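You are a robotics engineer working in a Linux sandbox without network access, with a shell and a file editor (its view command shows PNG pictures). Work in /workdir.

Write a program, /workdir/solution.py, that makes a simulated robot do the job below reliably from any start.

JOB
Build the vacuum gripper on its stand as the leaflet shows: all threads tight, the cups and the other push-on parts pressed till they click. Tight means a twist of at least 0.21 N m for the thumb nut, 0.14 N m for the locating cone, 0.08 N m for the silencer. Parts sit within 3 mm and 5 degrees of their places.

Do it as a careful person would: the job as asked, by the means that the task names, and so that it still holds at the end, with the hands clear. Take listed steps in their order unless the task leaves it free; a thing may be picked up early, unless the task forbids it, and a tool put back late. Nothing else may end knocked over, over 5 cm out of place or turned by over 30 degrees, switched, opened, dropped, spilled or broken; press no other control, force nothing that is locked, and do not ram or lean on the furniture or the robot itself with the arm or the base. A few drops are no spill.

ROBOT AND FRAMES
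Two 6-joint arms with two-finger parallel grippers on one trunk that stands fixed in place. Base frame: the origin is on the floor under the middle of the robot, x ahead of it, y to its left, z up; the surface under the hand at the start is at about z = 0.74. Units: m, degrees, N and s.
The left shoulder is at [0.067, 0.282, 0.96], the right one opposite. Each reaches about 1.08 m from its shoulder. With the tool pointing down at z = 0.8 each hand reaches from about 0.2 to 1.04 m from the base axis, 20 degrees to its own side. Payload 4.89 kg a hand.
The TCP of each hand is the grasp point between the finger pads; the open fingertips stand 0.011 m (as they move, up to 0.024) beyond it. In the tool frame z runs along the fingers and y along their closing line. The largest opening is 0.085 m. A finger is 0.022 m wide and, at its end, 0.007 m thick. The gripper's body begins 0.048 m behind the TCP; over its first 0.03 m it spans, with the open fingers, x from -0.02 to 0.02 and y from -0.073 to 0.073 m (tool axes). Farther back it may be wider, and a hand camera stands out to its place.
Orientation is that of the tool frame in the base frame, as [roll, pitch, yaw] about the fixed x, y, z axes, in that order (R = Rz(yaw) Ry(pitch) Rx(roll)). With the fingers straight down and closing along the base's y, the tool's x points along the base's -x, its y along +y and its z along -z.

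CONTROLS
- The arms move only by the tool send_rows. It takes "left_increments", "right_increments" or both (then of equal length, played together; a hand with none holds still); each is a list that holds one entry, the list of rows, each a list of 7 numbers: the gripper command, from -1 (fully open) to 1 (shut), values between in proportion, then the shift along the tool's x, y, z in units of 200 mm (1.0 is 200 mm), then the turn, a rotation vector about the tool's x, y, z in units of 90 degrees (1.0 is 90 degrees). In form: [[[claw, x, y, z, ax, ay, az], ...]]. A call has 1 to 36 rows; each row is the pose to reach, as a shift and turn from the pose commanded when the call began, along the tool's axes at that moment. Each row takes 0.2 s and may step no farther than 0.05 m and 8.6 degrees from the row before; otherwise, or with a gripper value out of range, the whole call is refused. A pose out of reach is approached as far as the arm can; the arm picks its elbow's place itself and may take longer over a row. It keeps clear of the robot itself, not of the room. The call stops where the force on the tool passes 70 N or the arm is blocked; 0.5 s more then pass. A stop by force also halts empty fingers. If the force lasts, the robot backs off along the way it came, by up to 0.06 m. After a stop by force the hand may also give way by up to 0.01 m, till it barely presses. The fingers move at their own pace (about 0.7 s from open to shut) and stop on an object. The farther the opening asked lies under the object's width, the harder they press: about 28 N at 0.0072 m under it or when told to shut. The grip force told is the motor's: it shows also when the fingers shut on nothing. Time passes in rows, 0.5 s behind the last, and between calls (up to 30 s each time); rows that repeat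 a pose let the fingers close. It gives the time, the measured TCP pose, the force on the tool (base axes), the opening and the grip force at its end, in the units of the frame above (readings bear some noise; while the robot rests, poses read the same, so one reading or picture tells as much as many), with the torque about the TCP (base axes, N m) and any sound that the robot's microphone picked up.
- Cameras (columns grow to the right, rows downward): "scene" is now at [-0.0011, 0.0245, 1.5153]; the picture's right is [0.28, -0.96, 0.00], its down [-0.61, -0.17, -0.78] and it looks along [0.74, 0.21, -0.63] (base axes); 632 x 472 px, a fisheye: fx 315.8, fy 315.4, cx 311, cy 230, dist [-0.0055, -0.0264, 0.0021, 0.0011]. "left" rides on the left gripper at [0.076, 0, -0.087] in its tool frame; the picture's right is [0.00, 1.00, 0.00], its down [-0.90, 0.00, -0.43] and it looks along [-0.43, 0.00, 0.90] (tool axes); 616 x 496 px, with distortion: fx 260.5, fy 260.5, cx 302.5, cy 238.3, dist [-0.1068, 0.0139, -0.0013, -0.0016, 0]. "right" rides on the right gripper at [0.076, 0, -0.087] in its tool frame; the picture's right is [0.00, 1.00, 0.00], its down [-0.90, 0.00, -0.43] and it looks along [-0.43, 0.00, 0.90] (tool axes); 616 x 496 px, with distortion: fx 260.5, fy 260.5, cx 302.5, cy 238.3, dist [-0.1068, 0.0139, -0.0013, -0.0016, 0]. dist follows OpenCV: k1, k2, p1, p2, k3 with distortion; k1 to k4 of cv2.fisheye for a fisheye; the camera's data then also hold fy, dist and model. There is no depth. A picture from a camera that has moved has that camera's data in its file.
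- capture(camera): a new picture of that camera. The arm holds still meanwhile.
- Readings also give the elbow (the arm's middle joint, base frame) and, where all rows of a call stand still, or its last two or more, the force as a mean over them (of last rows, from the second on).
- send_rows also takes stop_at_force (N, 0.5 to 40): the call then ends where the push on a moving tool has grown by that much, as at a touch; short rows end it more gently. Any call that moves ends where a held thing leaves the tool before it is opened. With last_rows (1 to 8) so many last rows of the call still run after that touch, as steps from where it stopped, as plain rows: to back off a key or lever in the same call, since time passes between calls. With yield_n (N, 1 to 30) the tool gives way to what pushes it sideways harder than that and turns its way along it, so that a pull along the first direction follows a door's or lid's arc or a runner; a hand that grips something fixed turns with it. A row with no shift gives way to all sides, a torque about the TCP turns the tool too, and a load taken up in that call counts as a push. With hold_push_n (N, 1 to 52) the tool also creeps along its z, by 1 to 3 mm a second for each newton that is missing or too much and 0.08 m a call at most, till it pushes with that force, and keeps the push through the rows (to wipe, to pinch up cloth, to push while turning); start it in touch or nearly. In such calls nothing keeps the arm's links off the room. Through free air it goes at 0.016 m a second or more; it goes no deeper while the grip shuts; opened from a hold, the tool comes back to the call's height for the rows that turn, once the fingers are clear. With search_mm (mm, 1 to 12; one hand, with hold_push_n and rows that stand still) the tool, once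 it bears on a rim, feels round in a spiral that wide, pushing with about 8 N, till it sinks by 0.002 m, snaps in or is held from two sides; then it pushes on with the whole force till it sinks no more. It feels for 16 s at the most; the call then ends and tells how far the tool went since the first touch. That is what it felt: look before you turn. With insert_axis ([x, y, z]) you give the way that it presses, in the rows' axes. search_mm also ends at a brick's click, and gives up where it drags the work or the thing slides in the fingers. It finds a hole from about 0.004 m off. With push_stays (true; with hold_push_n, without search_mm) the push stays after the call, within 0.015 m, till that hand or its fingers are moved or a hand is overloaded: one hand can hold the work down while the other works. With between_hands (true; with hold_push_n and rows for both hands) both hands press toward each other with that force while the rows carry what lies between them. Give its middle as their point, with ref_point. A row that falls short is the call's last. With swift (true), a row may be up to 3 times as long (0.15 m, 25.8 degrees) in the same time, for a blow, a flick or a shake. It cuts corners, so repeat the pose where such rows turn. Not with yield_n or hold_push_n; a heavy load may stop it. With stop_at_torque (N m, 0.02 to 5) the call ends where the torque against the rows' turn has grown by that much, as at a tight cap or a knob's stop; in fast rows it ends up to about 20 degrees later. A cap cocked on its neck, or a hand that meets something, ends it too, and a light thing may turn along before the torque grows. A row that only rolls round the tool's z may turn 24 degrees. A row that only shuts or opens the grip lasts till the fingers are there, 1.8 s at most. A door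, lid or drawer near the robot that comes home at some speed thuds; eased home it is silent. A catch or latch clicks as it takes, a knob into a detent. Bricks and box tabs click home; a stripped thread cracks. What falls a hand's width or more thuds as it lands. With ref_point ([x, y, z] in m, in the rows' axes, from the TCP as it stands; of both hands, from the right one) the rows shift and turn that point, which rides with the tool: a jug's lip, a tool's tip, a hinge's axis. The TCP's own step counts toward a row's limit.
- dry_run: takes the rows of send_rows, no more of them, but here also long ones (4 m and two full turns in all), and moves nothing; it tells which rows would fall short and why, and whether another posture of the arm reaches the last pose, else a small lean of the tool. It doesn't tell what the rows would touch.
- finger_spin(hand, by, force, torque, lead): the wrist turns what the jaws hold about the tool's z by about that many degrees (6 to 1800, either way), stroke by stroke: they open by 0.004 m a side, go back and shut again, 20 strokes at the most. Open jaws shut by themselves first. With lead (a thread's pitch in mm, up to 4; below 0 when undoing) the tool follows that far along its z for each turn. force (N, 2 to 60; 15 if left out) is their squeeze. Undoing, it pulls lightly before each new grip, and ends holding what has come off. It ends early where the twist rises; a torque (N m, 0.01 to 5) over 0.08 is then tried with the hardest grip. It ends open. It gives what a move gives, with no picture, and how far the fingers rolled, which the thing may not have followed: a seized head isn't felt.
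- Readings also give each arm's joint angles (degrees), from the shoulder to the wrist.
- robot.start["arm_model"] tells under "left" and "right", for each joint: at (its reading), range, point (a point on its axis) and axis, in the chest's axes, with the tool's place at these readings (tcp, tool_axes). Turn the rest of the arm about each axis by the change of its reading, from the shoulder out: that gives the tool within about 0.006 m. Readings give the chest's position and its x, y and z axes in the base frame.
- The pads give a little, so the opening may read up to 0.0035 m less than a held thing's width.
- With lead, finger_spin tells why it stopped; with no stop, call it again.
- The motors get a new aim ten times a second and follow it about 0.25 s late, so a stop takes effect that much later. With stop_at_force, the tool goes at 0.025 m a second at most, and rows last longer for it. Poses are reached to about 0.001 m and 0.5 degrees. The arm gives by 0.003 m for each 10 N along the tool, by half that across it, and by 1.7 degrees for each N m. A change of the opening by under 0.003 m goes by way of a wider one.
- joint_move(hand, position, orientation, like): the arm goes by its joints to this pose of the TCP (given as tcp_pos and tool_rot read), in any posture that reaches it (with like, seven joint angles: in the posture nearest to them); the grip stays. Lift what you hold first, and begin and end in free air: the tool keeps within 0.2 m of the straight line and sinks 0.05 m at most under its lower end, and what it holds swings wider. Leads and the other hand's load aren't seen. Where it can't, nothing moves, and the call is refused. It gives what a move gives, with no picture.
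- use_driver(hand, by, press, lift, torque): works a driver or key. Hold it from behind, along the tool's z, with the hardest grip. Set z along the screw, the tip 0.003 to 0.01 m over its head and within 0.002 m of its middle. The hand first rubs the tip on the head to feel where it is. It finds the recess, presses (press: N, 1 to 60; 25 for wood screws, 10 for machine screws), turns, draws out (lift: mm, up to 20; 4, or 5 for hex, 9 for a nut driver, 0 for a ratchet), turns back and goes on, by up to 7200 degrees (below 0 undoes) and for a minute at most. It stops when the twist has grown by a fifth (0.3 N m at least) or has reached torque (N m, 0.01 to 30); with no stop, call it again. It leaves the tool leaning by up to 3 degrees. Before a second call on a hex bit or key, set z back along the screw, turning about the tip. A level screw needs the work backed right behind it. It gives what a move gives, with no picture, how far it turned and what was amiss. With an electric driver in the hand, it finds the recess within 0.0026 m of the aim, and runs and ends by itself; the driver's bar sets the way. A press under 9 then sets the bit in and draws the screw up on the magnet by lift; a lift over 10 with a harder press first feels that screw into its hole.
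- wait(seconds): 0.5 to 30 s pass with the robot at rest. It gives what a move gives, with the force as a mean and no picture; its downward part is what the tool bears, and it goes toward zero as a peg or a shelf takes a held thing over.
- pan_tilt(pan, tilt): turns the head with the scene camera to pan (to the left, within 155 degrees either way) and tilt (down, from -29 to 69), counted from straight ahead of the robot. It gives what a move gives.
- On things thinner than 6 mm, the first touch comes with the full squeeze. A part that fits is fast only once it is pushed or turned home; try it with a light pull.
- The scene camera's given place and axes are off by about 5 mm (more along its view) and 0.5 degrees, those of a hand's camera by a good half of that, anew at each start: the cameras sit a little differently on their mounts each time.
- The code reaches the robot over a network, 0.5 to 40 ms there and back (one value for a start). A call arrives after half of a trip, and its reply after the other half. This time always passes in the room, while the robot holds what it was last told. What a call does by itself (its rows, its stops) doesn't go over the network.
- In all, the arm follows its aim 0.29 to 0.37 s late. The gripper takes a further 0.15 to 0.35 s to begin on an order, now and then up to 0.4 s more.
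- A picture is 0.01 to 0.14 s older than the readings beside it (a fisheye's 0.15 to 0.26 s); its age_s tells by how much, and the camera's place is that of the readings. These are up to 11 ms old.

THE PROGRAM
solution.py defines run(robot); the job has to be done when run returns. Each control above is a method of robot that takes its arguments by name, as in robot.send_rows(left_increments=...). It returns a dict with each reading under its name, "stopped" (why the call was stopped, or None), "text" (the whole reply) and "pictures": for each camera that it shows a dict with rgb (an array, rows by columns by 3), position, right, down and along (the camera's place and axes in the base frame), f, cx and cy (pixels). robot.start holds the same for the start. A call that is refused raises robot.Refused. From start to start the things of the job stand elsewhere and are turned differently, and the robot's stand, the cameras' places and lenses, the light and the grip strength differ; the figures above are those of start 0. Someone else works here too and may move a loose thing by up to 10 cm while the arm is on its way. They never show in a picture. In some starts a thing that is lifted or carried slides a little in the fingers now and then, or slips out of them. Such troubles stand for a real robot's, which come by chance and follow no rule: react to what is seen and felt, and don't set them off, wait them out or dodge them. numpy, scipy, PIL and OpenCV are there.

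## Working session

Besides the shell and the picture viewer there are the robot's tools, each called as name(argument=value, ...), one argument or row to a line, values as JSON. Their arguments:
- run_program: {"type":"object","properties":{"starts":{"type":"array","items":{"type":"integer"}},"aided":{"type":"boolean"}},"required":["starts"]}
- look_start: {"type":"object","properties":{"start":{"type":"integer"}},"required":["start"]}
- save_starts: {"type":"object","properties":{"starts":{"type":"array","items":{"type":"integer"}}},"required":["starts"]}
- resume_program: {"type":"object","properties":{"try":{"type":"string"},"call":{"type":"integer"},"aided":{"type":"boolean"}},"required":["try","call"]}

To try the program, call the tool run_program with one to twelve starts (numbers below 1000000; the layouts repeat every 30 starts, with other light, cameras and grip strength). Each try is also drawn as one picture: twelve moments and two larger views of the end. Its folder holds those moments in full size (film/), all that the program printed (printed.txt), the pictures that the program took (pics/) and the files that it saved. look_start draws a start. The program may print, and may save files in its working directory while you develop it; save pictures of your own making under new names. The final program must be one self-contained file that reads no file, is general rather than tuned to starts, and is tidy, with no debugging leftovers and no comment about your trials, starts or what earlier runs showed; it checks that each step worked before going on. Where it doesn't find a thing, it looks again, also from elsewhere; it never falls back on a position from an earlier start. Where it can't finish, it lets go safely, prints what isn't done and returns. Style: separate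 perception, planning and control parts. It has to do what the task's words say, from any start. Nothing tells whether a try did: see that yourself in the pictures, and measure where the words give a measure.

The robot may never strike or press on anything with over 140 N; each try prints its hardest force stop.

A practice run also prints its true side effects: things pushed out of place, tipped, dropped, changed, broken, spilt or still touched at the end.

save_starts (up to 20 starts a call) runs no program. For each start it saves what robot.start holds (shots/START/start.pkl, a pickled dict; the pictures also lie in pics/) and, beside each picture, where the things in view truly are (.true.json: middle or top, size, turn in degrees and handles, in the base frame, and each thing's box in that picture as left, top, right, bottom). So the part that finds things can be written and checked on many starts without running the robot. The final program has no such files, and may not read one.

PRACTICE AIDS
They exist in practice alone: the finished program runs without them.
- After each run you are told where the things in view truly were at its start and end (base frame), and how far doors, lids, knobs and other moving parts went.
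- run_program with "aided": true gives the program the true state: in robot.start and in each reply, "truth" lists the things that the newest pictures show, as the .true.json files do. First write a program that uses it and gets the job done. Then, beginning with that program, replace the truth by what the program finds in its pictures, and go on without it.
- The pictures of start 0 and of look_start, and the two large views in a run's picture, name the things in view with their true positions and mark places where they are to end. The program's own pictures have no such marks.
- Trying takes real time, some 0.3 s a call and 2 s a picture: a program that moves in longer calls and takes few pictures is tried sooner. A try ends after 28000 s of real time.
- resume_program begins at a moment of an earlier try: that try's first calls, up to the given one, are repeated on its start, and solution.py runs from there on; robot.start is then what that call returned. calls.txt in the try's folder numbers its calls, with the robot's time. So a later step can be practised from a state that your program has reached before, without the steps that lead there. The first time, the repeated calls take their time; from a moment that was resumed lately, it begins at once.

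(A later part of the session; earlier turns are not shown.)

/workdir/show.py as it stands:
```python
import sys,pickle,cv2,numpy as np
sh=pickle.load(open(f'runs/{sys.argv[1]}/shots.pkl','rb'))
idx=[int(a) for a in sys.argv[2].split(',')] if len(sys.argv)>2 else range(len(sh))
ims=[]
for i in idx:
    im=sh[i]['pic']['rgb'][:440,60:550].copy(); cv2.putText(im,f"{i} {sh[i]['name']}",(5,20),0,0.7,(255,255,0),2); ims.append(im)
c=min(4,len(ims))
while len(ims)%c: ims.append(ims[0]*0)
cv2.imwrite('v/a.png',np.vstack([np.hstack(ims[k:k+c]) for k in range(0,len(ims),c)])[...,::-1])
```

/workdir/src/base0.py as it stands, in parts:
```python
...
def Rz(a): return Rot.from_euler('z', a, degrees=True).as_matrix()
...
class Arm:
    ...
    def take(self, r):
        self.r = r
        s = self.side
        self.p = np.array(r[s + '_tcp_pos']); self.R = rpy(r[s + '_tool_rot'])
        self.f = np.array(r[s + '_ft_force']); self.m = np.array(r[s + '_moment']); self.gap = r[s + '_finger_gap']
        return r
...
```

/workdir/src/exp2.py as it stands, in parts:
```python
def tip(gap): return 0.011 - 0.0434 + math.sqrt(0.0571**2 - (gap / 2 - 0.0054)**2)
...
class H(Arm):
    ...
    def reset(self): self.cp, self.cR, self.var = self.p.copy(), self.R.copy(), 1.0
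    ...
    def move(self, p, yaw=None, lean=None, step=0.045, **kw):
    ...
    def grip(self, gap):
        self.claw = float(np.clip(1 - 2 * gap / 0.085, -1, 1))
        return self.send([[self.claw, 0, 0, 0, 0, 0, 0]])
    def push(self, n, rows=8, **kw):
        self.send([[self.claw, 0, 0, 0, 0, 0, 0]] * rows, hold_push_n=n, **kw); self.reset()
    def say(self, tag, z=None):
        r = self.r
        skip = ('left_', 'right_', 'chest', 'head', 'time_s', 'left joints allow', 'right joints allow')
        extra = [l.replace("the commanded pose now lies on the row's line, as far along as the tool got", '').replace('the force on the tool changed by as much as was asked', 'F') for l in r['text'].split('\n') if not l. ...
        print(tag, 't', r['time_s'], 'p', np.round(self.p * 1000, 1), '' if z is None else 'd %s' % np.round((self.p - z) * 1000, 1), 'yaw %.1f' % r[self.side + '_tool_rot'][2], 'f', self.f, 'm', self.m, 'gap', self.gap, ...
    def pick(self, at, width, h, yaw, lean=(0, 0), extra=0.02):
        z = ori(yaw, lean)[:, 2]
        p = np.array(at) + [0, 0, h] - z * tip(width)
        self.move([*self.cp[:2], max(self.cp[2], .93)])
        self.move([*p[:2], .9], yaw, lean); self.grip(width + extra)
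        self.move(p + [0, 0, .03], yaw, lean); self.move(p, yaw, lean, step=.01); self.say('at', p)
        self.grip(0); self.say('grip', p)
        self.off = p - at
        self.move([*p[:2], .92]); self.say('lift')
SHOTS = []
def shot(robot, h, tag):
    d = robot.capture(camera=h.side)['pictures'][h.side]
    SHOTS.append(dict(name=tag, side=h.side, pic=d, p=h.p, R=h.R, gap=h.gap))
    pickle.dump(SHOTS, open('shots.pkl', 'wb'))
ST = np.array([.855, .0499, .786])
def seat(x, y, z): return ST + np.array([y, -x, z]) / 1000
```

```bash
cd /workdir; ls shots/0 shots/0/pics runs/009_start0 runs/009_start0/* | head -80; python3 -c "
import json,glob
for f in glob.glob('shots/0/**/*scene.true.json',recursive=True):
    d=json.load(open(f)); 
    for t in (d if isinstance(d,list) else d.get('things',d)): print(t)
" | head -30
```

```text
runs/009_start0/calls.txt
runs/009_start0/film.png
runs/009_start0/printed.txt
runs/009_start0/shots.pkl
runs/009_start0/solution.py

runs/009_start0:
calls.txt
film
film.png
pics
printed.txt
shots.pkl
solution.py

runs/009_start0/film:
00_62s.png
01_68s.png
02_81s.png
03_88s.png
04_94s.png
05_100s.png
06_113s.png
07_120s.png
08_126s.png
09_183s.png
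10_293s.png
11_293s.png

runs/009_start0/pics:
064_left.json
064_left.png
074_left.json
074_left.png
077_left.json
077_left.png
082_left.json
082_left.png
092_left.json
092_left.png
096_left.json
096_left.png
101_left.json
101_left.png
112_right.json
112_right.png
115_right.json
115_right.png
121_right.json
121_right.png
124_right.json
124_right.png
127_right.json
127_right.png

shots/0:
pics
start.pkl

shots/0/pics:
000_left.json
000_left.png
000_left.true.json
000_right.json
000_right.png
000_right.true.json
000_scene.json
000_scene.png
000_scene.true.json
{'name': 'gripper beam', 'centre': [0.886, 0.223, 0.766], 'size': [0.324, 0.13, 0.052], 'yaw': 28.0, 'tilt': 0, 'foot_top_z': [0.74, 0.792], 'box': [307, 209, 345, 268]}
{'name': 'cross arm', 'centre': [0.819, 0.397, 0.766], 'size': [0.026, 0.216, 0.053], 'yaw': -89.0, 'tilt': 0, 'foot_top_z': [0.74, 0.793], 'box': [262, 216, 289, 261]}
{'name': 'coil spring', 'centre': [0.754, -0.093, 0.752], 'size': [0.017, 0.017, 0.024], 'yaw': -35.0, 'tilt': 0, 'foot_top_z': [0.74, 0.764]}
{'name': 'coil spring', 'centre': [0.746, 0.023, 0.752], 'size': [0.017, 0.017, 0.024], 'yaw': 106.0, 'tilt': 0, 'foot_top_z': [0.74, 0.764]}
{'name': 'cross arm', 'centre': [0.88, 0.476, 0.766], 'size': [0.026, 0.216, 0.053], 'yaw': 101.0, 'tilt': 0, 'foot_top_z': [0.74, 0.793], 'box': [254, 203, 272, 245]}
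{'name': 'coil spring', 'centre': [0.753, -0.054, 0.752], 'size': [0.017, 0.017, 0.024], 'yaw': -11.0, 'tilt': 0, 'foot_top_z': [0.74, 0.764]}
{'name': 'coil spring', 'centre': [0.809, -0.096, 0.752], 'size': [0.017, 0.017, 0.024], 'yaw': 6.0, 'tilt': 0, 'foot_top_z': [0.74, 0.764]}
{'name': 'thumb nut', 'centre': [0.764, -0.37, 0.75], 'size': [0.028, 0.028, 0.02], 'yaw': -78.0, 'tilt': 0, 'foot_top_z': [0.74, 0.76], 'box': [476, 283, 485, 293]}
{'name': 'locating cone', 'centre': [0.825, -0.391, 0.775], 'size': [0.024, 0.024, 0.07], 'yaw': 2.0, 'tilt': 0, 'foot_top_z': [0.74, 0.81], 'box': [479, 265, 490, 281]}
{'name': 'bellows cup', 'centre': [1.022, -0.104, 0.755], 'size': [0.036, 0.036, 0.03], 'yaw': 116.0, 'tilt': 0, 'foot_top_z': [0.74, 0.77], 'box': [408, 223, 418, 234]}
{'name': 'bellows cup', 'centre': [1.003, -0.225, 0.755], 'size': [0.036, 0.036, 0.03], 'yaw': -47.0, 'tilt': 0, 'foot_top_z': [0.74, 0.77], 'box': [438, 231, 447, 242]}
{'name': 'thumb nut', 'centre': [0.966, -0.047, 0.75], 'size': [0.028, 0.028, 0.02], 'yaw': -74.0, 'tilt': 0, 'foot_top_z': [0.74, 0.76]}
{'name': 'locating cone', 'centre': [0.908, -0.133, 0.775], 'size': [0.024, 0.024, 0.07], 'yaw': 163.0, 'tilt': 0, 'foot_top_z': [0.74, 0.81], 'box': [415, 237, 424, 254]}
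{'name': 'bellows cup', 'centre': [0.645, -0.359, 0.755], 'size': [0.036, 0.036, 0.03], 'yaw': -123.0, 'tilt': 0, 'foot_top_z': [0.74, 0.77], 'box': [475, 306, 488, 320]}
{'name': 'bellows cup', 'centre': [0.704, -0.094, 0.755], 'size': [0.036, 0.036, 0.03], 'yaw': 91.0, 'tilt': 0, 'foot_top_z': [0.74, 0.77], 'box': [400, 280, 412, 293]}
{'name': 'vacuum ejector', 'centre': [0.696, -0.247, 0.759], 'size': [0.08, 0.03, 0.038], 'yaw': 118.0, 'tilt': 0, 'foot_top_z': [0.74, 0.778], 'box': [436, 289, 462, 306]}
```

View /workdir/start0/pics/000_scene.png

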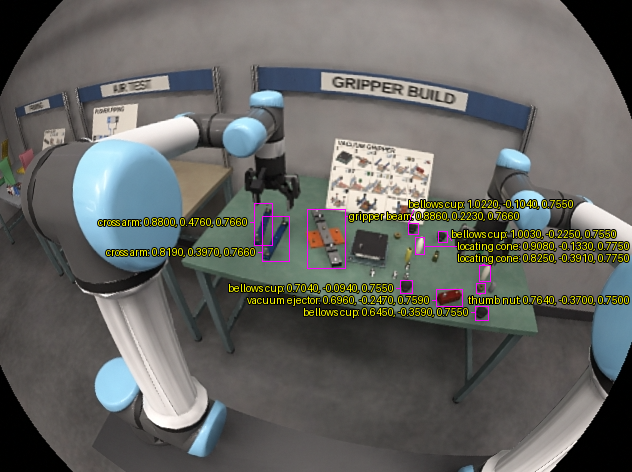

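```bash
cd /workdir; cat > src/exp1.py <<'EOF'

def run(robot):
    L, R = H(robot, 'left'), H(robot, 'right')
    # press on the beam with closed fingers
    L.move([*L.cp[:2], .93]); g = seat(-50, 0, 26) + [0, 0, tip(0)]
    L.move(g + [0, 0, .06], 0, (0, 0)); L.grip(0); L.move(g + [0, 0, .008], 0, (0, 0))
    L.move(g - [0, 0, .006], 0, (0, 0), step=.002, stop_at_force=3); L.say('touch', g)
    for n in (5, 15, 30, 5):
        L.push(n); L.say('push%d' % n, g)
    L.move(L.cp + [0, 0, .08]); L.grip(.05)
    for (x, y, w), sx in (((.8188, .3966, .65), 88), ((.8801, .4753, 10.65), -88)):
        c = np.array([x, y, .74]) - Rz(w)[:, 0] * .032
        L.pick(c, .026, .0015, w)
        g = seat(sx, -32, 26) + L.off
        L.move(g + [0, 0, .06], 0, (0, 0)); L.move(g + [0, 0, .031], 0, (0, 0)); L.say('hover', g)
        L.move(g - [0, 0, .004], 0, (0, 0), step=.002, stop_at_force=4); L.say('insert', g)
        L.push(8); L.say('push8', g)
        L.push(15, search_mm=3); L.say('search', g)
        L.grip(.04); L.say('open', g)
        L.move(L.cp + [0, 0, .09]); shot(robot, L, 'after')
    L.move([.5, .55, 1.05])
    R.pick([.7637, -.3703, .74], .026, .004, 0)
    g = seat(88, 0, 40) + R.off
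    R.move(g + [0, 0, .08], 0, (0, 0)); R.move(g + [0, 0, .017], 0, (0, 0)); R.say('hover', g)
    R.move(g - [0, 0, .004], 0, (0, 0), step=.002, stop_at_force=4); R.say('insert', g)
    R.push(10, search_mm=3); R.say('search', g)
    for i in range(3):
        R.take(robot.finger_spin(hand='right', by=1800, lead=1.25, torque=0.27)); R.reset(); R.say('spin', g)
        shot(robot, R, 'spin')
        if R.r['fingers rolled'] < 1700: break
    print(R.r['text'], R.r.keys())
EOF
cat src/base0.py src/exp2.py src/exp1.py > solution.py
```

```text
(no output)
```

resume_program(
  try="007_start0",
  call=52,
)

```text
start 0: the program ran to its end; ended at 232 s after 55 calls; force stops 0; side effects: none; picture: runs/010_start0/film.png
truly, at the start (base frame, m): gripper beam middle [0.886, 0.223, 0.766], turned 28.0 degrees; cross arm middle [0.819, 0.397, 0.766], turned -89.0 degrees; coil spring middle [0.754, -0.093, 0.752], turned -35.0 degrees; coil spring middle [0.746, 0.023, 0.752], turned 106.0 degrees; cross arm middle [0.88, 0.476, 0.766], turned 101.0 degrees; coil spring middle [0.753, -0.054, 0.752], turned -11.0 degrees; coil spring middle [0.809, -0.096, 0.752], turned 6.0 degrees; thumb nut middle [0.764, -0.37, 0.75], turned -78.0 degrees; locating cone middle [0.825, -0.391, 0.775], turned 2.0 degrees; bellows cup middle [1.022, -0.104, 0.755], turned 116.0 degrees; bellows cup middle [1.003, -0.225, 0.755], turned -47.0 degrees; thumb nut middle [0.966, -0.047, 0.75], turned -74.0 degrees; locating cone middle [0.908, -0.133, 0.775], turned 163.0 degrees; bellows cup middle [0.645, -0.359, 0.755], turned -123.0 degrees; bellows cup middle [0.704, -0.094, 0.755], turned 91.0 degrees; vacuum ejector middle [0.696, -0.247, 0.759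], turned 118.0 degrees
truly, at the end (base frame, m): gripper beam middle [0.855, 0.051, 0.812], turned -90.0 degrees; cross arm middle [0.855, -0.037, 0.841], turned -90.0 degrees; coil spring middle [0.754, -0.093, 0.752], turned -35.0 degrees; coil spring middle [0.746, 0.023, 0.752], turned 106.0 degrees; cross arm middle [0.854, 0.139, 0.836], turned 90.0 degrees; coil spring middle [0.753, -0.054, 0.752], turned -11.0 degrees; thumb nut middle [0.855, -0.036, 0.843], turned -26.0 degrees; locating cone middle [0.825, -0.391, 0.775], turned 2.0 degrees; bellows cup middle [1.022, -0.104, 0.755], turned 116.0 degrees; bellows cup middle [1.003, -0.225, 0.755], turned -47.0 degrees; thumb nut middle [0.966, -0.047, 0.75], turned -74.0 degrees; locating cone middle [0.908, -0.133, 0.775], turned 163.0 degrees; bellows cup middle [0.704, -0.094, 0.755], turned 91.0 degrees; vacuum ejector middle [0.696, -0.247, 0.759], turned 118.0 degrees; vacuum filter middle [0.973, -0.398, 0.757], turned 157.0 degrees; part sensor middle [0.85, -0.092, 0.768], turned -102.0 degrees
9] d [ 0.4  1.1 -2.8] yaw 179.9 f [ 0.3  0.5 -0.6] m [ 0.01 -0.02  0.02] gap 0.0405 0.0 
at t 147.1 p [ 764.9 -370.6  768.7] d [ 1.2 -0.3  0.5] yaw 180.0 f [-0.1 -0.5  0.4] m [ 0.   -0.05  0.02] gap 0.0459 0.1 
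grip t 149.1 p [ 764.8 -370.5  768.6] d [ 1.1 -0.2  0.4] yaw 180.0 f [-0.8  0.5  0.3] m [-0.01  0.   -0.02] gap 0.0276 27.9 
lift t 150.6 p [ 762.5 -371.5  919.2]  yaw 180.0 f [ 0.2 -0.1 -0.8] m [0.01 0.   0.01] gap 0.0276 27.8 
hover t 154.2 p [855.1 -39.  874.5] d [ 0.1 -0.9 20.3] yaw 180.0 f [-0.5  1.3  7.9] m [0.01 0.02 0.  ] gap 0.0276 27.7 
insert t 155.3 p [855.1 -39.2 874.3] d [ 0.1 -1.1 20.1] yaw 180.0 f [0.5 0.  1.6] m [ 0.01 -0.06  0.  ] gap 0.0276 28.1 ['stopped in row 3 (right hand): F; ']
search t 165.9 p [855.2 -36.7 869. ] d [ 0.2  1.4 14.8] yaw -179.6 f [1.8 1.3 0.6] m [-0.06  0.01  0.  ] gap 0.0276 27.4 ['the right tool went since the first touch: [0.0003, 0.0027, -0.0051]', 'stopped in row 8 (right hand): it sank and bears again, or is held from two sides; the commanded pose is now the measured one']
spin t 232.1 p [854.4 -35.8 867.1] d [-0.6  2.3 12.9] yaw 50.7 f [ 0.6 -0.6 -0.3] m [-0.01  0.05 -0.04] gap 0.0417 0.1 ['fingers rolled: 1030.0', 'strokes: 7']
time_s: 232.1
left_tcp_pos: [0.4993, 0.5527, 1.0486]
left_tool_rot: [-178.9, -1.8, 179.9]
left_ft_force: [0.0, 0.3, 1.0]
left_mean force: [0.12, -0.27, 0.16]
left_moment: [0.0, 0.01, 0.01]
left_finger_gap: 0.0405
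left_gripper_force: 0.0
left_joint angles: [-33.7, -4.5, 0.0, 107.7, 101.1, 90.1, -33.9]
left_elbow: [0.0367, 0.3933, 1.3852]
right_tcp_pos: [0.8544, -0.0358, 0.8671]
right_tool_rot: [178.5, 0.5, 50.7]
right_ft_force: [0.6, -0.6, -0.3]
right_mean force: [-0.27, 0.0, 0.39]
right_moment: [-0.01, 0.05, -0.04]
right_finger_gap: 0.0417
right_gripper_force: 0.1
right_joint angles: [17.5, 63.9, 0.0, 31.8, 96.1, 91.6, 146.8]
right_elbow: [0.4195, -0.3031, 1.1468]
chest position: [-0.0, 0.0001, 0.96]
chest axes: [[1.0, 0.0, 0.0], [0.0, 1.0, 0.0], [0.0, 0.0, 1.0]]
head pan, tilt: [16.1, 39.2]
fingers rolled: 1030.0
strokes: 7 dict_keys(['stopped', 'text', 'time_s', 'left_tcp_pos', 'left_tool_rot', 'left_ft_force', 'left_mean force', 'left_moment', 'left_finger_gap', 'left_gripper_force', 'left_joint angles', 'left_elbow', 'right_tcp_pos', 'right_tool_rot', 'right_ft_force', 'right_mean force', 'right_moment', 'right_finger_gap', 'right_gripper_force', 'right_joint angles', 'right_elbow', 'chest position', 'chest axes', 'head pan, tilt', 'fingers rolled', 'strokes', 'pictures'])
```

```bash
cd /workdir; head -32 runs/010_start0/printed.txt; python3 show.py 010_start0
```

```text
touch t 70.6 p [854.7  99.8 834.8] d [-0.3 -0.1 -1.6] yaw 179.8 f [ 0.8 -0.6  1.5] m [0.   0.03 0.  ] gap 0.0001 21.1 ['stopped in row 7 (left hand): F; ']
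push5 t 72.9 p [854.5  99.9 834.8] d [-0.5  0.  -1.6] yaw 179.8 f [-1.  -1.3  5.1] m [-0.09  0.02  0.04] gap 0.0001 21.3 
push15 t 75.2 p [854.5  99.9 834.7] d [-0.5  0.  -1.7] yaw 179.8 f [-4.4  1.6 16.1] m [-0.04  0.11  0.03] gap 0.0001 21.7 
push30 t 77.5 p [854.5  99.9 834.6] d [-0.5  0.  -1.8] yaw 179.8 f [-7.7  3.3 30.3] m [ 0.01  0.3  -0.04] gap 0.0001 17.9 
push5 t 79.8 p [854.6  99.8 834.8] d [-0.4 -0.1 -1.6] yaw -179.9 f [-1.1  0.6  5.8] m [0.   0.04 0.02] gap 0.0001 20.6 
at t 89.5 p [785.3 395.7 765.6] d [-1.5 -0.5 -0.1] yaw -179.4 f [-0.3 -0.3  1. ] m [0.   0.05 0.01] gap 0.046 0.0 
grip t 91.7 p [785.3 395.7 765.5] d [-1.5 -0.5 -0.2] yaw -179.4 f [ 0.2 -0.4  0.9] m [-0.02 -0.11 -0.01] gap 0.0261 27.6 
lift t 93.2 p [787.  395.2 920.1]  yaw -179.4 f [-0.6 -0.1 -2.2] m [0.01 0.05 0.01] gap 0.0261 28.2 
hover t 98.7 p [822.4 -38.2 867.1] d [-0.6 -0.1 29.4] yaw -179.8 f [ 0.5 -0.8 -2.2] m [-0.05  0.09  0.02] gap 0.0261 28.5 
insert t 100.0 p [823.2 -38.9 865.8] d [ 0.2 -0.8 28.1] yaw -179.7 f [-0.3  2.6 -1.7] m [0.05 0.02 0.1 ] gap 0.0261 27.7 ['stopped in row 4 (left hand): F; ']
push8 t 102.3 p [823.3 -39.  865.7] d [ 0.3 -0.9 28. ] yaw -179.8 f [-3.9  4.3  5.3] m [ 0.09 -0.07  0.15] gap 0.0261 28.0 
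search t 106.4 p [822.6 -36.8 840. ] d [-0.4  1.3  2.3] yaw 178.9 f [0.  0.7 1.8] m [0.01 0.03 0.  ] gap 0.0261 27.9 ['the left tool went since the first touch: [-0.0005, 0.0021, -0.0256]', 'stopped in row 8 (left hand): it sank and bears again, or is held from two sides; the commanded pose is now the measured one']
open t 107.7 p [822.7 -36.9 839. ] d [-0.3  1.2  1.3] yaw 178.9 f [ 0.  -1.3 -0.8] m [0.   0.   0.01] gap 0.0403 0.1 
at t 116.9 p [848.9 471.4 765.6] d [ 0.2  2.  -0.1] yaw -169.3 f [-0.8 -0.9 -0.2] m [-0.01 -0.02 -0.01] gap 0.0463 0.0 
grip t 119.1 p [848.9 471.4 765.7] d [0.2 2.  0. ] yaw -169.4 f [ 0.4 -0.1  0. ] m [ 0.03 -0.18  0.01] gap 0.0261 27.4 
lift t 120.6 p [848.8 470.1 919. ]  yaw -169.3 f [ 0.3 -0.1 -2.7] m [ 0.    0.11 -0.03] gap 0.0261 28.1 
hover t 125.6 p [824.6 136.2 869.8] d [ 1.6 -1.7 32.1] yaw -179.9 f [-0.2  0.6 -2.8] m [-0.02  0.07  0.02] gap 0.0261 28.0 
insert t 127.8 p [822.4 137.2 861.2] d [-0.6 -0.7 23.5] yaw -179.9 f [ 0.   0.3 -0.7] m [-0.01  0.01 -0.02] gap 0.0261 27.8 ['stopped in row 8 (left hand): F; ']
push8 t 130.1 p [822.3 137.1 860.9] d [-0.7 -0.8 23.2] yaw -179.8 f [-1.2 -0.2  5.7] m [ 0.03 -0.16 -0.02] gap 0.0261 28.0 
search t 133.7 p [823.5 138.9 834.8] d [ 0.5  1.  -2.9] yaw 179.9 f [-0.4 -0.2  1.3] m [ 0.03  0.   -0.02] gap 0.0261 27.1 ['the left tool went since the first touch: [0.0008, 0.0015, -0.0261]', 'stopped in row 8 (left hand): it sank and bears again, or is held from two sides; the commanded pose is now the measured one']
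open t 135.4 p [823.4 139.  834.9] d [ 0.4  1.1 -2.8] yaw 179.9 f [ 0.3  0.5 -0.6] m [ 0.01 -0.02  0.02] gap 0.0405 0.0 
at t 147.1 p [ 764.9 -370.6  768.7] d [ 1.2 -0.3  0.5] yaw 180.0 f [-0.1 -0.5  0.4] m [ 0.   -0.05  0.02] gap 0.0459 0.1 
grip t 149.1 p [ 764.8 -370.5  768.6] d [ 1.1 -0.2  0.4] yaw 180.0 f [-0.8  0.5  0.3] m [-0.01  0.   -0.02] gap 0.0276 27.9 
lift t 150.6 p [ 762.5 -371.5  919.2]  yaw 180.0 f [ 0.2 -0.1 -0.8] m [0.01 0.   0.01] gap 0.0276 27.8 
hover t 154.2 p [855.1 -39.  874.5] d [ 0.1 -0.9 20.3] yaw 180.0 f [-0.5  1.3  7.9] m [0.01 0.02 0.  ] gap 0.0276 27.7 
insert t 155.3 p [855.1 -39.2 874.3] d [ 0.1 -1.1 20.1] yaw 180.0 f [0.5 0.  1.6] m [ 0.01 -0.06  0.  ] gap 0.0276 28.1 ['stopped in row 3 (right hand): F; ']
search t 165.9 p [855.2 -36.7 869. ] d [ 0.2  1.4 14.8] yaw -179.6 f [1.8 1.3 0.6] m [-0.06  0.01  0.  ] gap 0.0276 27.4 ['the right tool went since the first touch: [0.0003, 0.0027, -0.0051]', 'stopped in row 8 (right hand): it sank and bears again, or is held from two sides; the commanded pose is now the measured one']
spin t 232.1 p [854.4 -35.8 867.1] d [-0.6  2.3 12.9] yaw 50.7 f [ 0.6 -0.6 -0.3] m [-0.01  0.05 -0.04] gap 0.0417 0.1 ['fingers rolled: 1030.0', 'strokes: 7']
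time_s: 232.1
left_tcp_pos: [0.4993, 0.5527, 1.0486]
left_tool_rot: [-178.9, -1.8, 179.9]
left_ft_force: [0.0, 0.3, 1.0]
```

View /workdir/v/a.png

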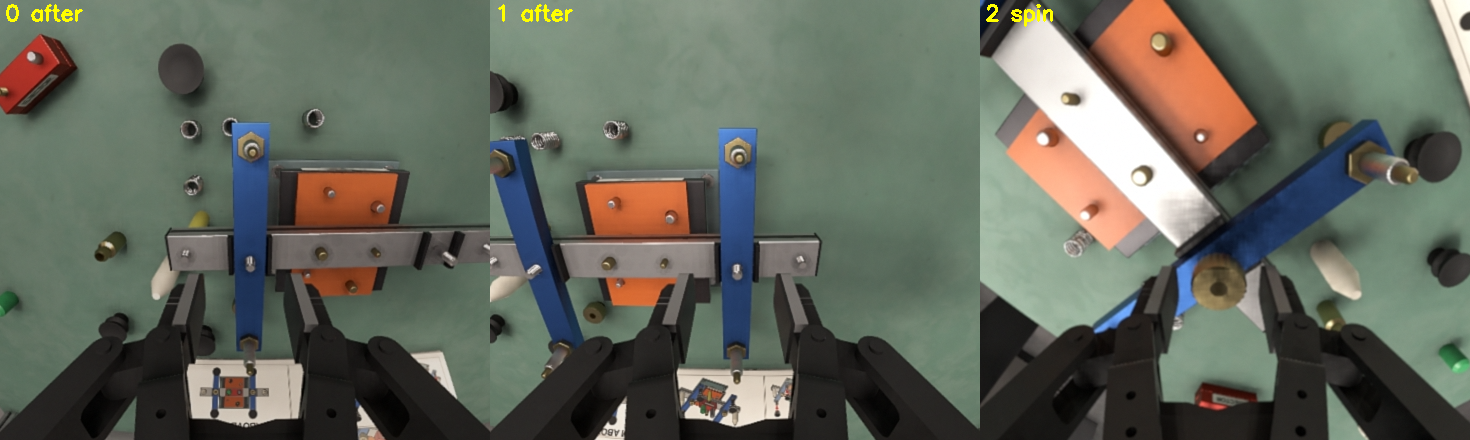

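```bash
cd /workdir
sed -n '/^def run/,$p' runs/007_start0/solution.py; cat runs/007_start0/calls.txt | head -60 | tr '\n' ';'
```

```text
def run(robot):
    L, R = H(robot, 'left'), H(robot, 'right')
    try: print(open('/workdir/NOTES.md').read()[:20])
    except Exception as e: print('read', e)
    import os; print(os.getcwd(), os.listdir('.'))
    R.move([.5, -.55, 1.05])
    L.fine([.68, .22, .80], 0, verbose=True)
    print(L.r['pictures'].keys())
    for d in (0.0003, 0.0003, -0.0003, -0.0003, 0.001, -0.001):
        p = L.p.copy(); L.move(p + [d, d, 0]); print(d, np.round((L.p - p) * 1000, 2))
    for g in (0.085, 0.06, 0.04, 0.025, 0.0):
        L.move([.68, .22, .775]); L.grip(g); L.say('grip')
        L.move([.68, .22, .74], step=0.004, stop_at_force=4); L.say('touch %.4f' % tip(L.gap))
    L.move([.68, .22, .9])
    L.grip(0.06)
    b = np.array([.8862, .2223, .74])
    yaw = 28.2
    L.move(b + [0, 0, .1], yaw)
    z = 0.010 + tip(0.036)
    L.fine(b + [0, 0, z + .02], yaw, verbose=True)
    L.move(b + [0, 0, z], yaw, (0, 0), step=.01, stop_at_force=8); L.say('down')
    L.fine(b + [0, 0, z], yaw, verbose=True)
    shot(robot, L, 'pre')
    L.grip(0); L.say('grip')
    shot(robot, L, 'gripped')
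    L.move(L.p + [0, 0, .09]); L.say('lift')
    L.take(robot.wait(seconds=1)); L.say('wait')
    shot(robot, L, 'lifted')
    L.move(ST + [0, 0, z + .05], -90, (0, 0))
    L.fine(ST + [0, 0, z + .02], -90, verbose=True); L.say('hover')
    shot(robot, L, 'hover')
    L.move(ST + [0, 0, z - .003], -90, (0, 0), step=.002, stop_at_force=6); L.say('insert')
    print('expected', ST[2] + z)
    shot(robot, L, 'in')
    L.send([[L.claw, 0, 0, 0, 0, 0, 0]] * 8, hold_push_n=20); L.say('push')
    L.grip(.05); L.say('open')
    L.move(L.p + [0, 0, .09])
    shot(robot, L, 'after')
1 2.3 s send_rows;2 4.2 s send_rows;3 5.1 s send_rows;4 6.0 s send_rows;5 6.9 s send_rows;6 7.8 s send_rows;7 8.7 s send_rows;8 9.6 s send_rows;9 10.5 s send_rows;10 11.3 s send_rows;11 12.2 s send_rows;12 13.1 s send_rows;13 15.4 s send_rows;14 16.3 s send_rows;15 17.8 s send_rows;16 19.6 s send_rows;17 20.5 s send_rows;18 21.8 s send_rows;19 23.4 s send_rows;20 24.3 s send_rows;21 25.6 s send_rows;22 27.2 s send_rows;23 28.1 s send_rows;24 29.6 s send_rows;25 31.2 s send_rows;26 32.7 s send_rows;27 34.4 s send_rows;28 36.0 s send_rows;29 37.1 s send_rows;30 38.0 s send_rows;31 38.9 s send_rows;32 40.4 s send_rows;33 41.3 s send_rows;34 42.2 s send_rows;35 43.1 s send_rows;36 43.1 s capture;37 45.3 s send_rows;38 45.3 s capture;39 46.4 s send_rows;40 47.9 s wait;41 48.0 s capture;42 51.7 s send_rows;43 52.5 s send_rows;44 53.4 s send_rows;45 54.3 s send_rows;46 54.4 s capture;47 57.3 s send_rows;48 57.4 s capture;49 59.7 s send_rows;50 61.8 s send_rows;51 62.9 s send_rows;52 62.9 s capture;
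```

```bash
cd /workdir; python3 - <<'EOF'
s=open('src/exp2.py').read()
s=s.replace("ST = np.array([.855, .0499, .786])","ST = np.array([.855, .0503, .784])")
s=s.replace("self.move(p, yaw, lean, step=.01); self.say('at', p)\n        self.grip(0); self.say('grip', p)\n        self.off = p - at\n        self.move([*p[:2], .92]); self.say('lift')",
"self.move(p, yaw, lean, step=.01)\n        self.grip(0); self.say('grip', p)\n        self.off = p - at; self.w = width\n        self.move([*p[:2], .95])")
s=s.replace("max(self.cp[2], .93)","max(self.cp[2], .95)").replace("self.move([*p[:2], .9], yaw, lean)","self.move([*p[:2], .95], yaw, lean)")
s+='''
def put(h, at, yaw=0, lean=(0, 0)):
    g = np.array(at) + h.off
    h.move([*g[:2], .95], yaw, lean); h.move(g + [0, 0, .006], yaw, lean)
    h.move(g - [0, 0, .004], yaw, lean, step=.002, stop_at_force=3); h.say('put', g)
    h.grip(h.w + .015); h.move([*g[:2], .95])
def mate(h, at, entry, yaw=0, lean=(0, 0), n=12):
    g = np.array(at) + h.off
    h.move([*g[:2], .96], yaw, lean); h.move(g + [0, 0, entry + .005], yaw, lean); h.say('hover', g)
    h.move(g - [0, 0, .004], yaw, lean, step=.002, stop_at_force=4); h.say('insert', g)
    ax = [float(v) for v in h.cR.T @ [0, 0, -1]]
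    h.push(n, search_mm=3, insert_axis=ax); h.say('search', g)
    return g
def truth(robot, h, at, rad=.03):
    r = robot.capture(camera=h.side); d = r['pictures'][h.side]
    SHOTS.append(dict(name='', side=h.side, pic=d, p=h.p, R=h.R, gap=h.gap)); pickle.dump(SHOTS, open('shots.pkl', 'wb'))
    for t in r.get('truth', []):
        if np.hypot(*(np.array(t['centre'][:2]) - at[:2])) < rad: print('   T', t['name'], t['centre'], t['yaw'], t['tilt'], t['foot_top_z'])
def spin(robot, h, g, torque, lead=1.25, n=4, by=1800):
    for i in range(n):
        h.take(robot.finger_spin(hand=h.side, by=by, lead=lead, torque=torque)); h.reset(); h.say('spin', g)
        truth(robot, h, g)
        if h.r['fingers rolled'] < by - 30: break
    h.claw = 1 - 2 * h.gap / .085
'''
open('src/exp2.py','w').write(s)
EOF
cat > src/exp1.py <<'EOF'

def run(robot):
    L, R = H(robot, 'left'), H(robot, 'right')
    R.pick([.8501, -.0927, .74], .018, .02, 90, extra=.014); put(R, [.70, -.19, .74], 90)
    R.move([.5, -.55, 1.05], 0)
    L.pick([.8862, .2223, .74], .036, .010, 28.2)
    g = mate(L, ST, .015, -90); L.grip(.05); L.move(L.cp + [0, 0, .09]); truth(robot, L, g)
    for (x, y, w), sx in (((.8188, .3966, .65), 88), ((.8801, .4753, 10.65), -88)):
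        c = np.array([x, y, .74]) - Rz(w)[:, 0] * .032
        L.pick(c, .026, .0015, w)
        g = mate(L, seat(sx, -32, 26), .026)
        L.grip(.04); L.move(L.cp + [0, 0, .09]); truth(robot, L, g, .05)
    L.move([.5, .55, 1.05])
    R.pick([.7637, -.3703, .74], .0277, .004, 0)
    g = mate(R, seat(88, 0, 39.5), .0125, n=8)
    truth(robot, R, g)
    spin(robot, R, g, .27, by=720, n=6)
EOF
cat src/base0.py src/exp2.py src/exp1.py > solution.py
```

```text
(no output)
```

run_program(
  starts=[0],
  aided=true,
)

```text
start 0: the program ran to its end; ended at 161 s after 70 calls; force stops 0; side effects: vg beam is still touched; picture: runs/011_start0/film.png
truly, at the start (base frame, m): gripper beam middle [0.886, 0.223, 0.766], turned 28.0 degrees; cross arm middle [0.819, 0.397, 0.766], turned -89.0 degrees; coil spring middle [0.754, -0.093, 0.752], turned -35.0 degrees; coil spring middle [0.746, 0.023, 0.752], turned 106.0 degrees; cross arm middle [0.88, 0.476, 0.766], turned 101.0 degrees; coil spring middle [0.753, -0.054, 0.752], turned -11.0 degrees; coil spring middle [0.809, -0.096, 0.752], turned 6.0 degrees; thumb nut middle [0.764, -0.37, 0.75], turned -78.0 degrees; locating cone middle [0.825, -0.391, 0.775], turned 2.0 degrees; bellows cup middle [1.022, -0.104, 0.755], turned 116.0 degrees; bellows cup middle [1.003, -0.225, 0.755], turned -47.0 degrees; thumb nut middle [0.966, -0.047, 0.75], turned -74.0 degrees; locating cone middle [0.908, -0.133, 0.775], turned 163.0 degrees; bellows cup middle [0.645, -0.359, 0.755], turned -123.0 degrees; bellows cup middle [0.704, -0.094, 0.755], turned 91.0 degrees; vacuum ejector middle [0.696, -0.247, 0.759], turned 118.0 degrees
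truly, at the end (base frame, m): gripper beam middle [0.855, 0.05, 0.811], turned -90.0 degrees; cross arm middle [0.883, 0.006, 0.795], turned 88.0 degrees; coil spring middle [0.754, -0.093, 0.752], turned -35.0 degrees; coil spring middle [0.746, 0.023, 0.752], turned 106.0 degrees; cross arm middle [0.856, 0.139, 0.837], turned 90.0 degrees; coil spring middle [0.753, -0.054, 0.752], turned -11.0 degrees; coil spring middle [0.809, -0.096, 0.752], turned 6.0 degrees; bellows cup middle [1.022, -0.104, 0.755], turned 116.0 degrees; bellows cup middle [1.003, -0.225, 0.755], turned -47.0 degrees; thumb nut middle [0.966, -0.047, 0.75], turned -74.0 degrees; locating cone middle [0.908, -0.133, 0.775], turned 163.0 degrees; bellows cup middle [0.704, -0.094, 0.755], turned 91.0 degrees; vacuum ejector middle [0.696, -0.247, 0.759], turned 118.0 degrees; vacuum filter middle [0.973, -0.398, 0.757], turned 157.0 degrees; part sensor middle [0.7, -0.19, 0.768], turned -102.0 degrees; air coupling middle [0.876, -0.198, 0.763], turned 136.0 degrees
st touch: [-0.0006, -0.0011, -0.0018]', 'stopped in row 8 (left hand): it sank and bears again, or is held from two sides; the commanded pose is now the measured one']
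   T gripper beam [0.855, 0.05, 0.811] -89.0 0 [0.785, 0.837]
grip t 72.0 p [785.7 395.7 764.9] d [-1.1 -0.5 -0.8] yaw -179.5 f [ 0.1 -0.2  0. ] m [-0.02  0.12  0.04] gap 0.0262 27.3 
hover t 77.8 p [824.4 -34.9 868.2] d [ 1.4  2.8 32.5] yaw -179.9 f [-0.1  0.  -3. ] m [0.   0.06 0.  ] gap 0.0262 28.1 
insert t 79.4 p [823.9 -36.6 861.9] d [ 0.9  1.1 26.2] yaw -180.0 f [-0.4  0.7 -3.1] m [-0.03  0.08  0.01] gap 0.0262 27.6 ['stopped in row 5 (left hand): F; ']
search t 86.5 p [821.8 -37.9 854.2] d [-1.2 -0.2 18.5] yaw 179.8 f [-1.   1.3  1.3] m [ 0.02 -0.04  0.02] gap 0.0262 27.5 ['the left tool went since the first touch: [-0.0022, -0.001, -0.0072]', 'stopped in row 8 (left hand): it sank and bears again, or is held from two sides; the commanded pose is now the measured one']
grip t 99.1 p [848.7 469.7 766. ] d [0.  0.3 0.3] yaw -169.2 f [-1.   0.2 -0.5] m [ 0.02 -0.18  0.02] gap 0.026 28.0 
hover t 104.4 p [821.9 138.5 867.3] d [-1.1  0.2 31.6] yaw 179.6 f [ 0.   0.7 -2.5] m [0.05 0.11 0.01] gap 0.026 28.0 
insert t 106.0 p [823.3 138.8 862.1] d [ 0.3  0.5 26.4] yaw 179.6 f [-0.8  0.  -2.7] m [0.01 0.07 0.01] gap 0.026 27.7 ['stopped in row 6 (left hand): F; ']
search t 111.7 p [822.1 138.3 836.9] d [-0.9  0.   1.2] yaw -179.8 f [-1.7 -0.1  0. ] m [ 0.    0.13 -0.05] gap 0.026 27.6 ['the left tool went since the first touch: [-0.001, -0.0004, -0.0139]', 'stopped in row 8 (left hand): it sank and bears again, or is held from two sides; the commanded pose is now the measured one']
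   T cross arm [0.855, 0.138, 0.837] 90.0 0 [0.811, 0.864]
grip t 132.9 p [ 764.6 -368.7  769.4] d [0.9 1.6 1.3] yaw -179.9 f [-0.6  1.1  5.5] m [-0.1  -0.04  0.  ] gap 0.0333 10.6 
hover t 138.0 p [852.7 -37.5 870.4] d [-2.3  0.2 18.8] yaw -179.9 f [-0.4  0.4 -0.2] m [-0.06  0.03  0.02] gap 0.0333 11.0 
insert t 141.1 p [854.  -38.7 847.5] d [-1.  -1.  -4.1] yaw 179.6 f [0. 1. 0.] m [0.03 0.03 0.  ] gap 0.0333 10.7 
search t 159.0 p [855.3 -38.2 837.3] d [  0.3  -0.5 -14.3] yaw -179.2 f [-6.9 -1.   9.5] m [0.09 0.12 0.07] gap 0.034 9.7 ['the right tool went since the first touch: [0.0009, 0.0009, -0.0016]']
spin t 161.2 p [855.3 -40.2 838.4] d [  0.3  -2.5 -13.2] yaw 179.9 f [ 0.5 -0.6 -0.9] m [ 0.01  0.03 -0.03] gap 0.0328 10.9 ['fingers rolled: 0.0', 'strokes: 0', 'stopped: the jaws are shut, and hold nothing']
```

```bash
cd /workdir; cat runs/011_start0/printed.txt; tail -3 runs/011_start0/calls.txt
```

```text
grip t 11.1 p [849.3 -92.2 784.4] d [-0.8  0.5 -0.2] yaw -90.0 f [-0.1  0.9  0.1] m [ 0.04 -0.03  0.02] gap 0.0176 27.4 
put t 17.3 p [ 700.  -189.5  784.4] d [ 0.   0.5 -0.2] yaw -90.0 f [-0.3  0.4  0.5] m [-0.01 -0.03  0.  ] gap 0.0176 27.6 ['stopped in row 5 (right hand): F; ']
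grip t 32.1 p [886.  222.9 772.5] d [-0.2  0.6 -0.8] yaw -151.8 f [ 0.8 -0.3 -0.1] m [ 0.09 -0.13 -0.12] gap 0.0361 27.7 
hover t 38.6 p [854.6  49.2 838.7] d [-0.4 -1.1 21.4] yaw 90.0 f [-0.8 -0.5 -5.8] m [ 0.01 -0.02  0.  ] gap 0.0361 27.8 
insert t 41.5 p [855.5  50.8 817.9] d [0.5 0.5 0.6] yaw 90.0 f [-0.4 -0.2 -4.5] m [ 0.04  0.06 -0.09] gap 0.0361 28.1 ['stopped in row 12 (left hand): F; ']
search t 58.4 p [854.9  49.7 815.8] d [-0.1 -0.6 -1.5] yaw 90.8 f [ 0.1  2.2 -1.5] m [-0.1  -0.3  -0.19] gap 0.0361 28.0 ['the left tool went since the first touch: [-0.0006, -0.0011, -0.0018]', 'stopped in row 8 (left hand): it sank and bears again, or is held from two sides; the commanded pose is now the measured one']
   T gripper beam [0.855, 0.05, 0.811] -89.0 0 [0.785, 0.837]
grip t 72.0 p [785.7 395.7 764.9] d [-1.1 -0.5 -0.8] yaw -179.5 f [ 0.1 -0.2  0. ] m [-0.02  0.12  0.04] gap 0.0262 27.3 
hover t 77.8 p [824.4 -34.9 868.2] d [ 1.4  2.8 32.5] yaw -179.9 f [-0.1  0.  -3. ] m [0.   0.06 0.  ] gap 0.0262 28.1 
insert t 79.4 p [823.9 -36.6 861.9] d [ 0.9  1.1 26.2] yaw -180.0 f [-0.4  0.7 -3.1] m [-0.03  0.08  0.01] gap 0.0262 27.6 ['stopped in row 5 (left hand): F; ']
search t 86.5 p [821.8 -37.9 854.2] d [-1.2 -0.2 18.5] yaw 179.8 f [-1.   1.3  1.3] m [ 0.02 -0.04  0.02] gap 0.0262 27.5 ['the left tool went since the first touch: [-0.0022, -0.001, -0.0072]', 'stopped in row 8 (left hand): it sank and bears again, or is held from two sides; the commanded pose is now the measured one']
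grip t 99.1 p [848.7 469.7 766. ] d [0.  0.3 0.3] yaw -169.2 f [-1.   0.2 -0.5] m [ 0.02 -0.18  0.02] gap 0.026 28.0 
hover t 104.4 p [821.9 138.5 867.3] d [-1.1  0.2 31.6] yaw 179.6 f [ 0.   0.7 -2.5] m [0.05 0.11 0.01] gap 0.026 28.0 
insert t 106.0 p [823.3 138.8 862.1] d [ 0.3  0.5 26.4] yaw 179.6 f [-0.8  0.  -2.7] m [0.01 0.07 0.01] gap 0.026 27.7 ['stopped in row 6 (left hand): F; ']
search t 111.7 p [822.1 138.3 836.9] d [-0.9  0.   1.2] yaw -179.8 f [-1.7 -0.1  0. ] m [ 0.    0.13 -0.05] gap 0.026 27.6 ['the left tool went since the first touch: [-0.001, -0.0004, -0.0139]', 'stopped in row 8 (left hand): it sank and bears again, or is held from two sides; the commanded pose is now the measured one']
   T cross arm [0.855, 0.138, 0.837] 90.0 0 [0.811, 0.864]
grip t 132.9 p [ 764.6 -368.7  769.4] d [0.9 1.6 1.3] yaw -179.9 f [-0.6  1.1  5.5] m [-0.1  -0.04  0.  ] gap 0.0333 10.6 
hover t 138.0 p [852.7 -37.5 870.4] d [-2.3  0.2 18.8] yaw -179.9 f [-0.4  0.4 -0.2] m [-0.06  0.03  0.02] gap 0.0333 11.0 
insert t 141.1 p [854.  -38.7 847.5] d [-1.  -1.  -4.1] yaw 179.6 f [0. 1. 0.] m [0.03 0.03 0.  ] gap 0.0333 10.7 
search t 159.0 p [855.3 -38.2 837.3] d [  0.3  -0.5 -14.3] yaw -179.2 f [-6.9 -1.   9.5] m [0.09 0.12 0.07] gap 0.034 9.7 ['the right tool went since the first touch: [0.0009, 0.0009, -0.0016]']
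spin t 161.2 p [855.3 -40.2 838.4] d [  0.3  -2.5 -13.2] yaw 179.9 f [ 0.5 -0.6 -0.9] m [ 0.01  0.03 -0.03] gap 0.0328 10.9 ['fingers rolled: 0.0', 'strokes: 0', 'stopped: the jaws are shut, and hold nothing']
68 159.0 s capture
69 161.2 s finger_spin
70 161.2 s capture
```

View /workdir/runs/011_start0/film.png

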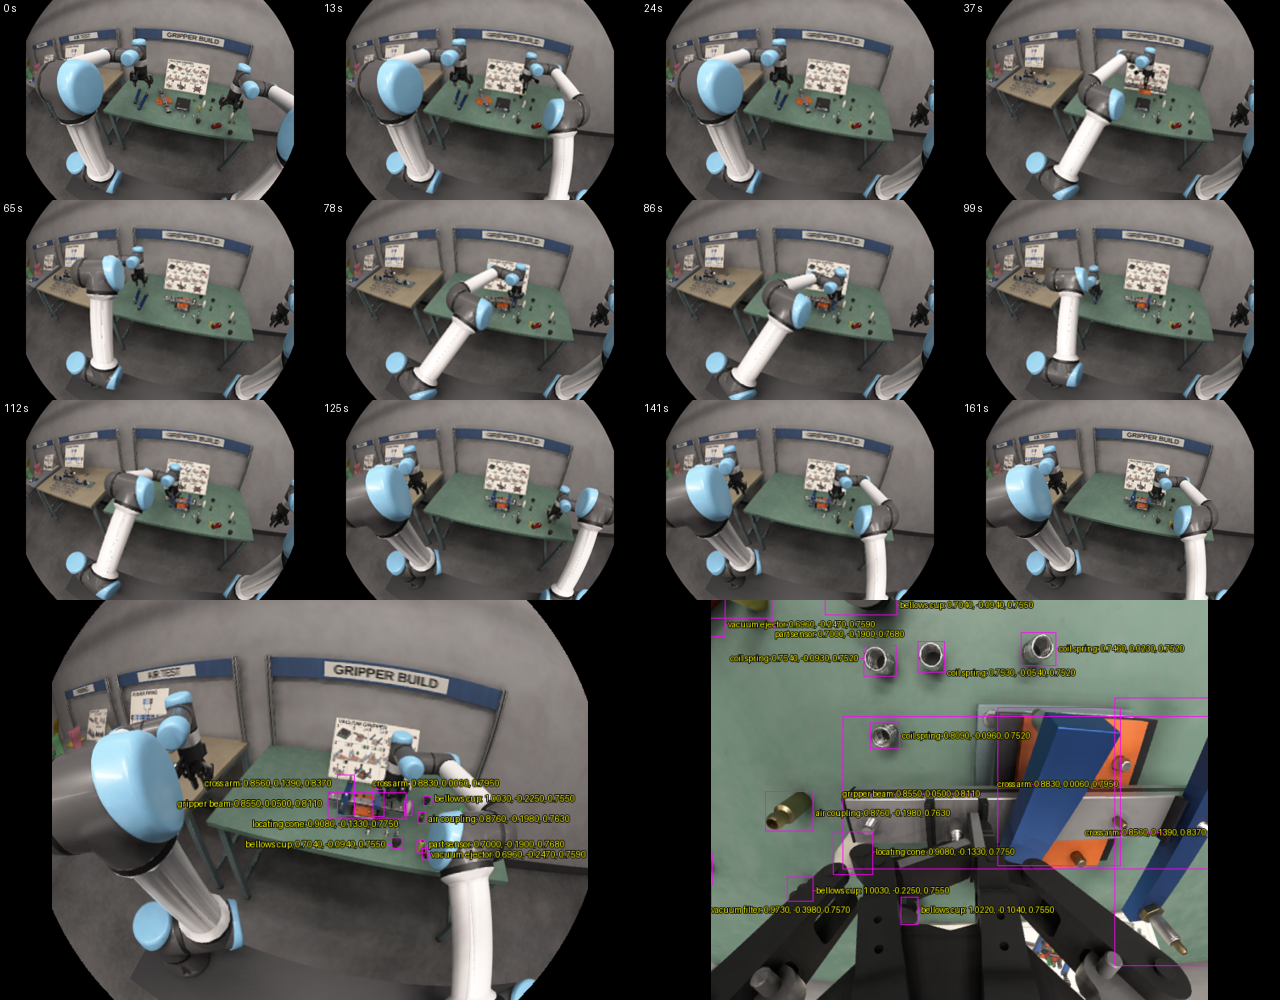

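```bash
cd /workdir; python3 show.py 011_start0; sed -n 50,66p runs/011_start0/calls.txt
```

```text
50 104.4 s send_rows
51 106.0 s send_rows
52 111.7 s send_rows
53 113.0 s send_rows
54 114.1 s send_rows
55 114.1 s capture
56 117.2 s send_rows
57 118.1 s send_rows
58 121.3 s send_rows
59 123.8 s send_rows
60 125.3 s send_rows
61 127.2 s send_rows
62 132.9 s send_rows
63 134.6 s send_rows
64 136.9 s send_rows
65 138.0 s send_rows
66 141.1 s send_rows
```

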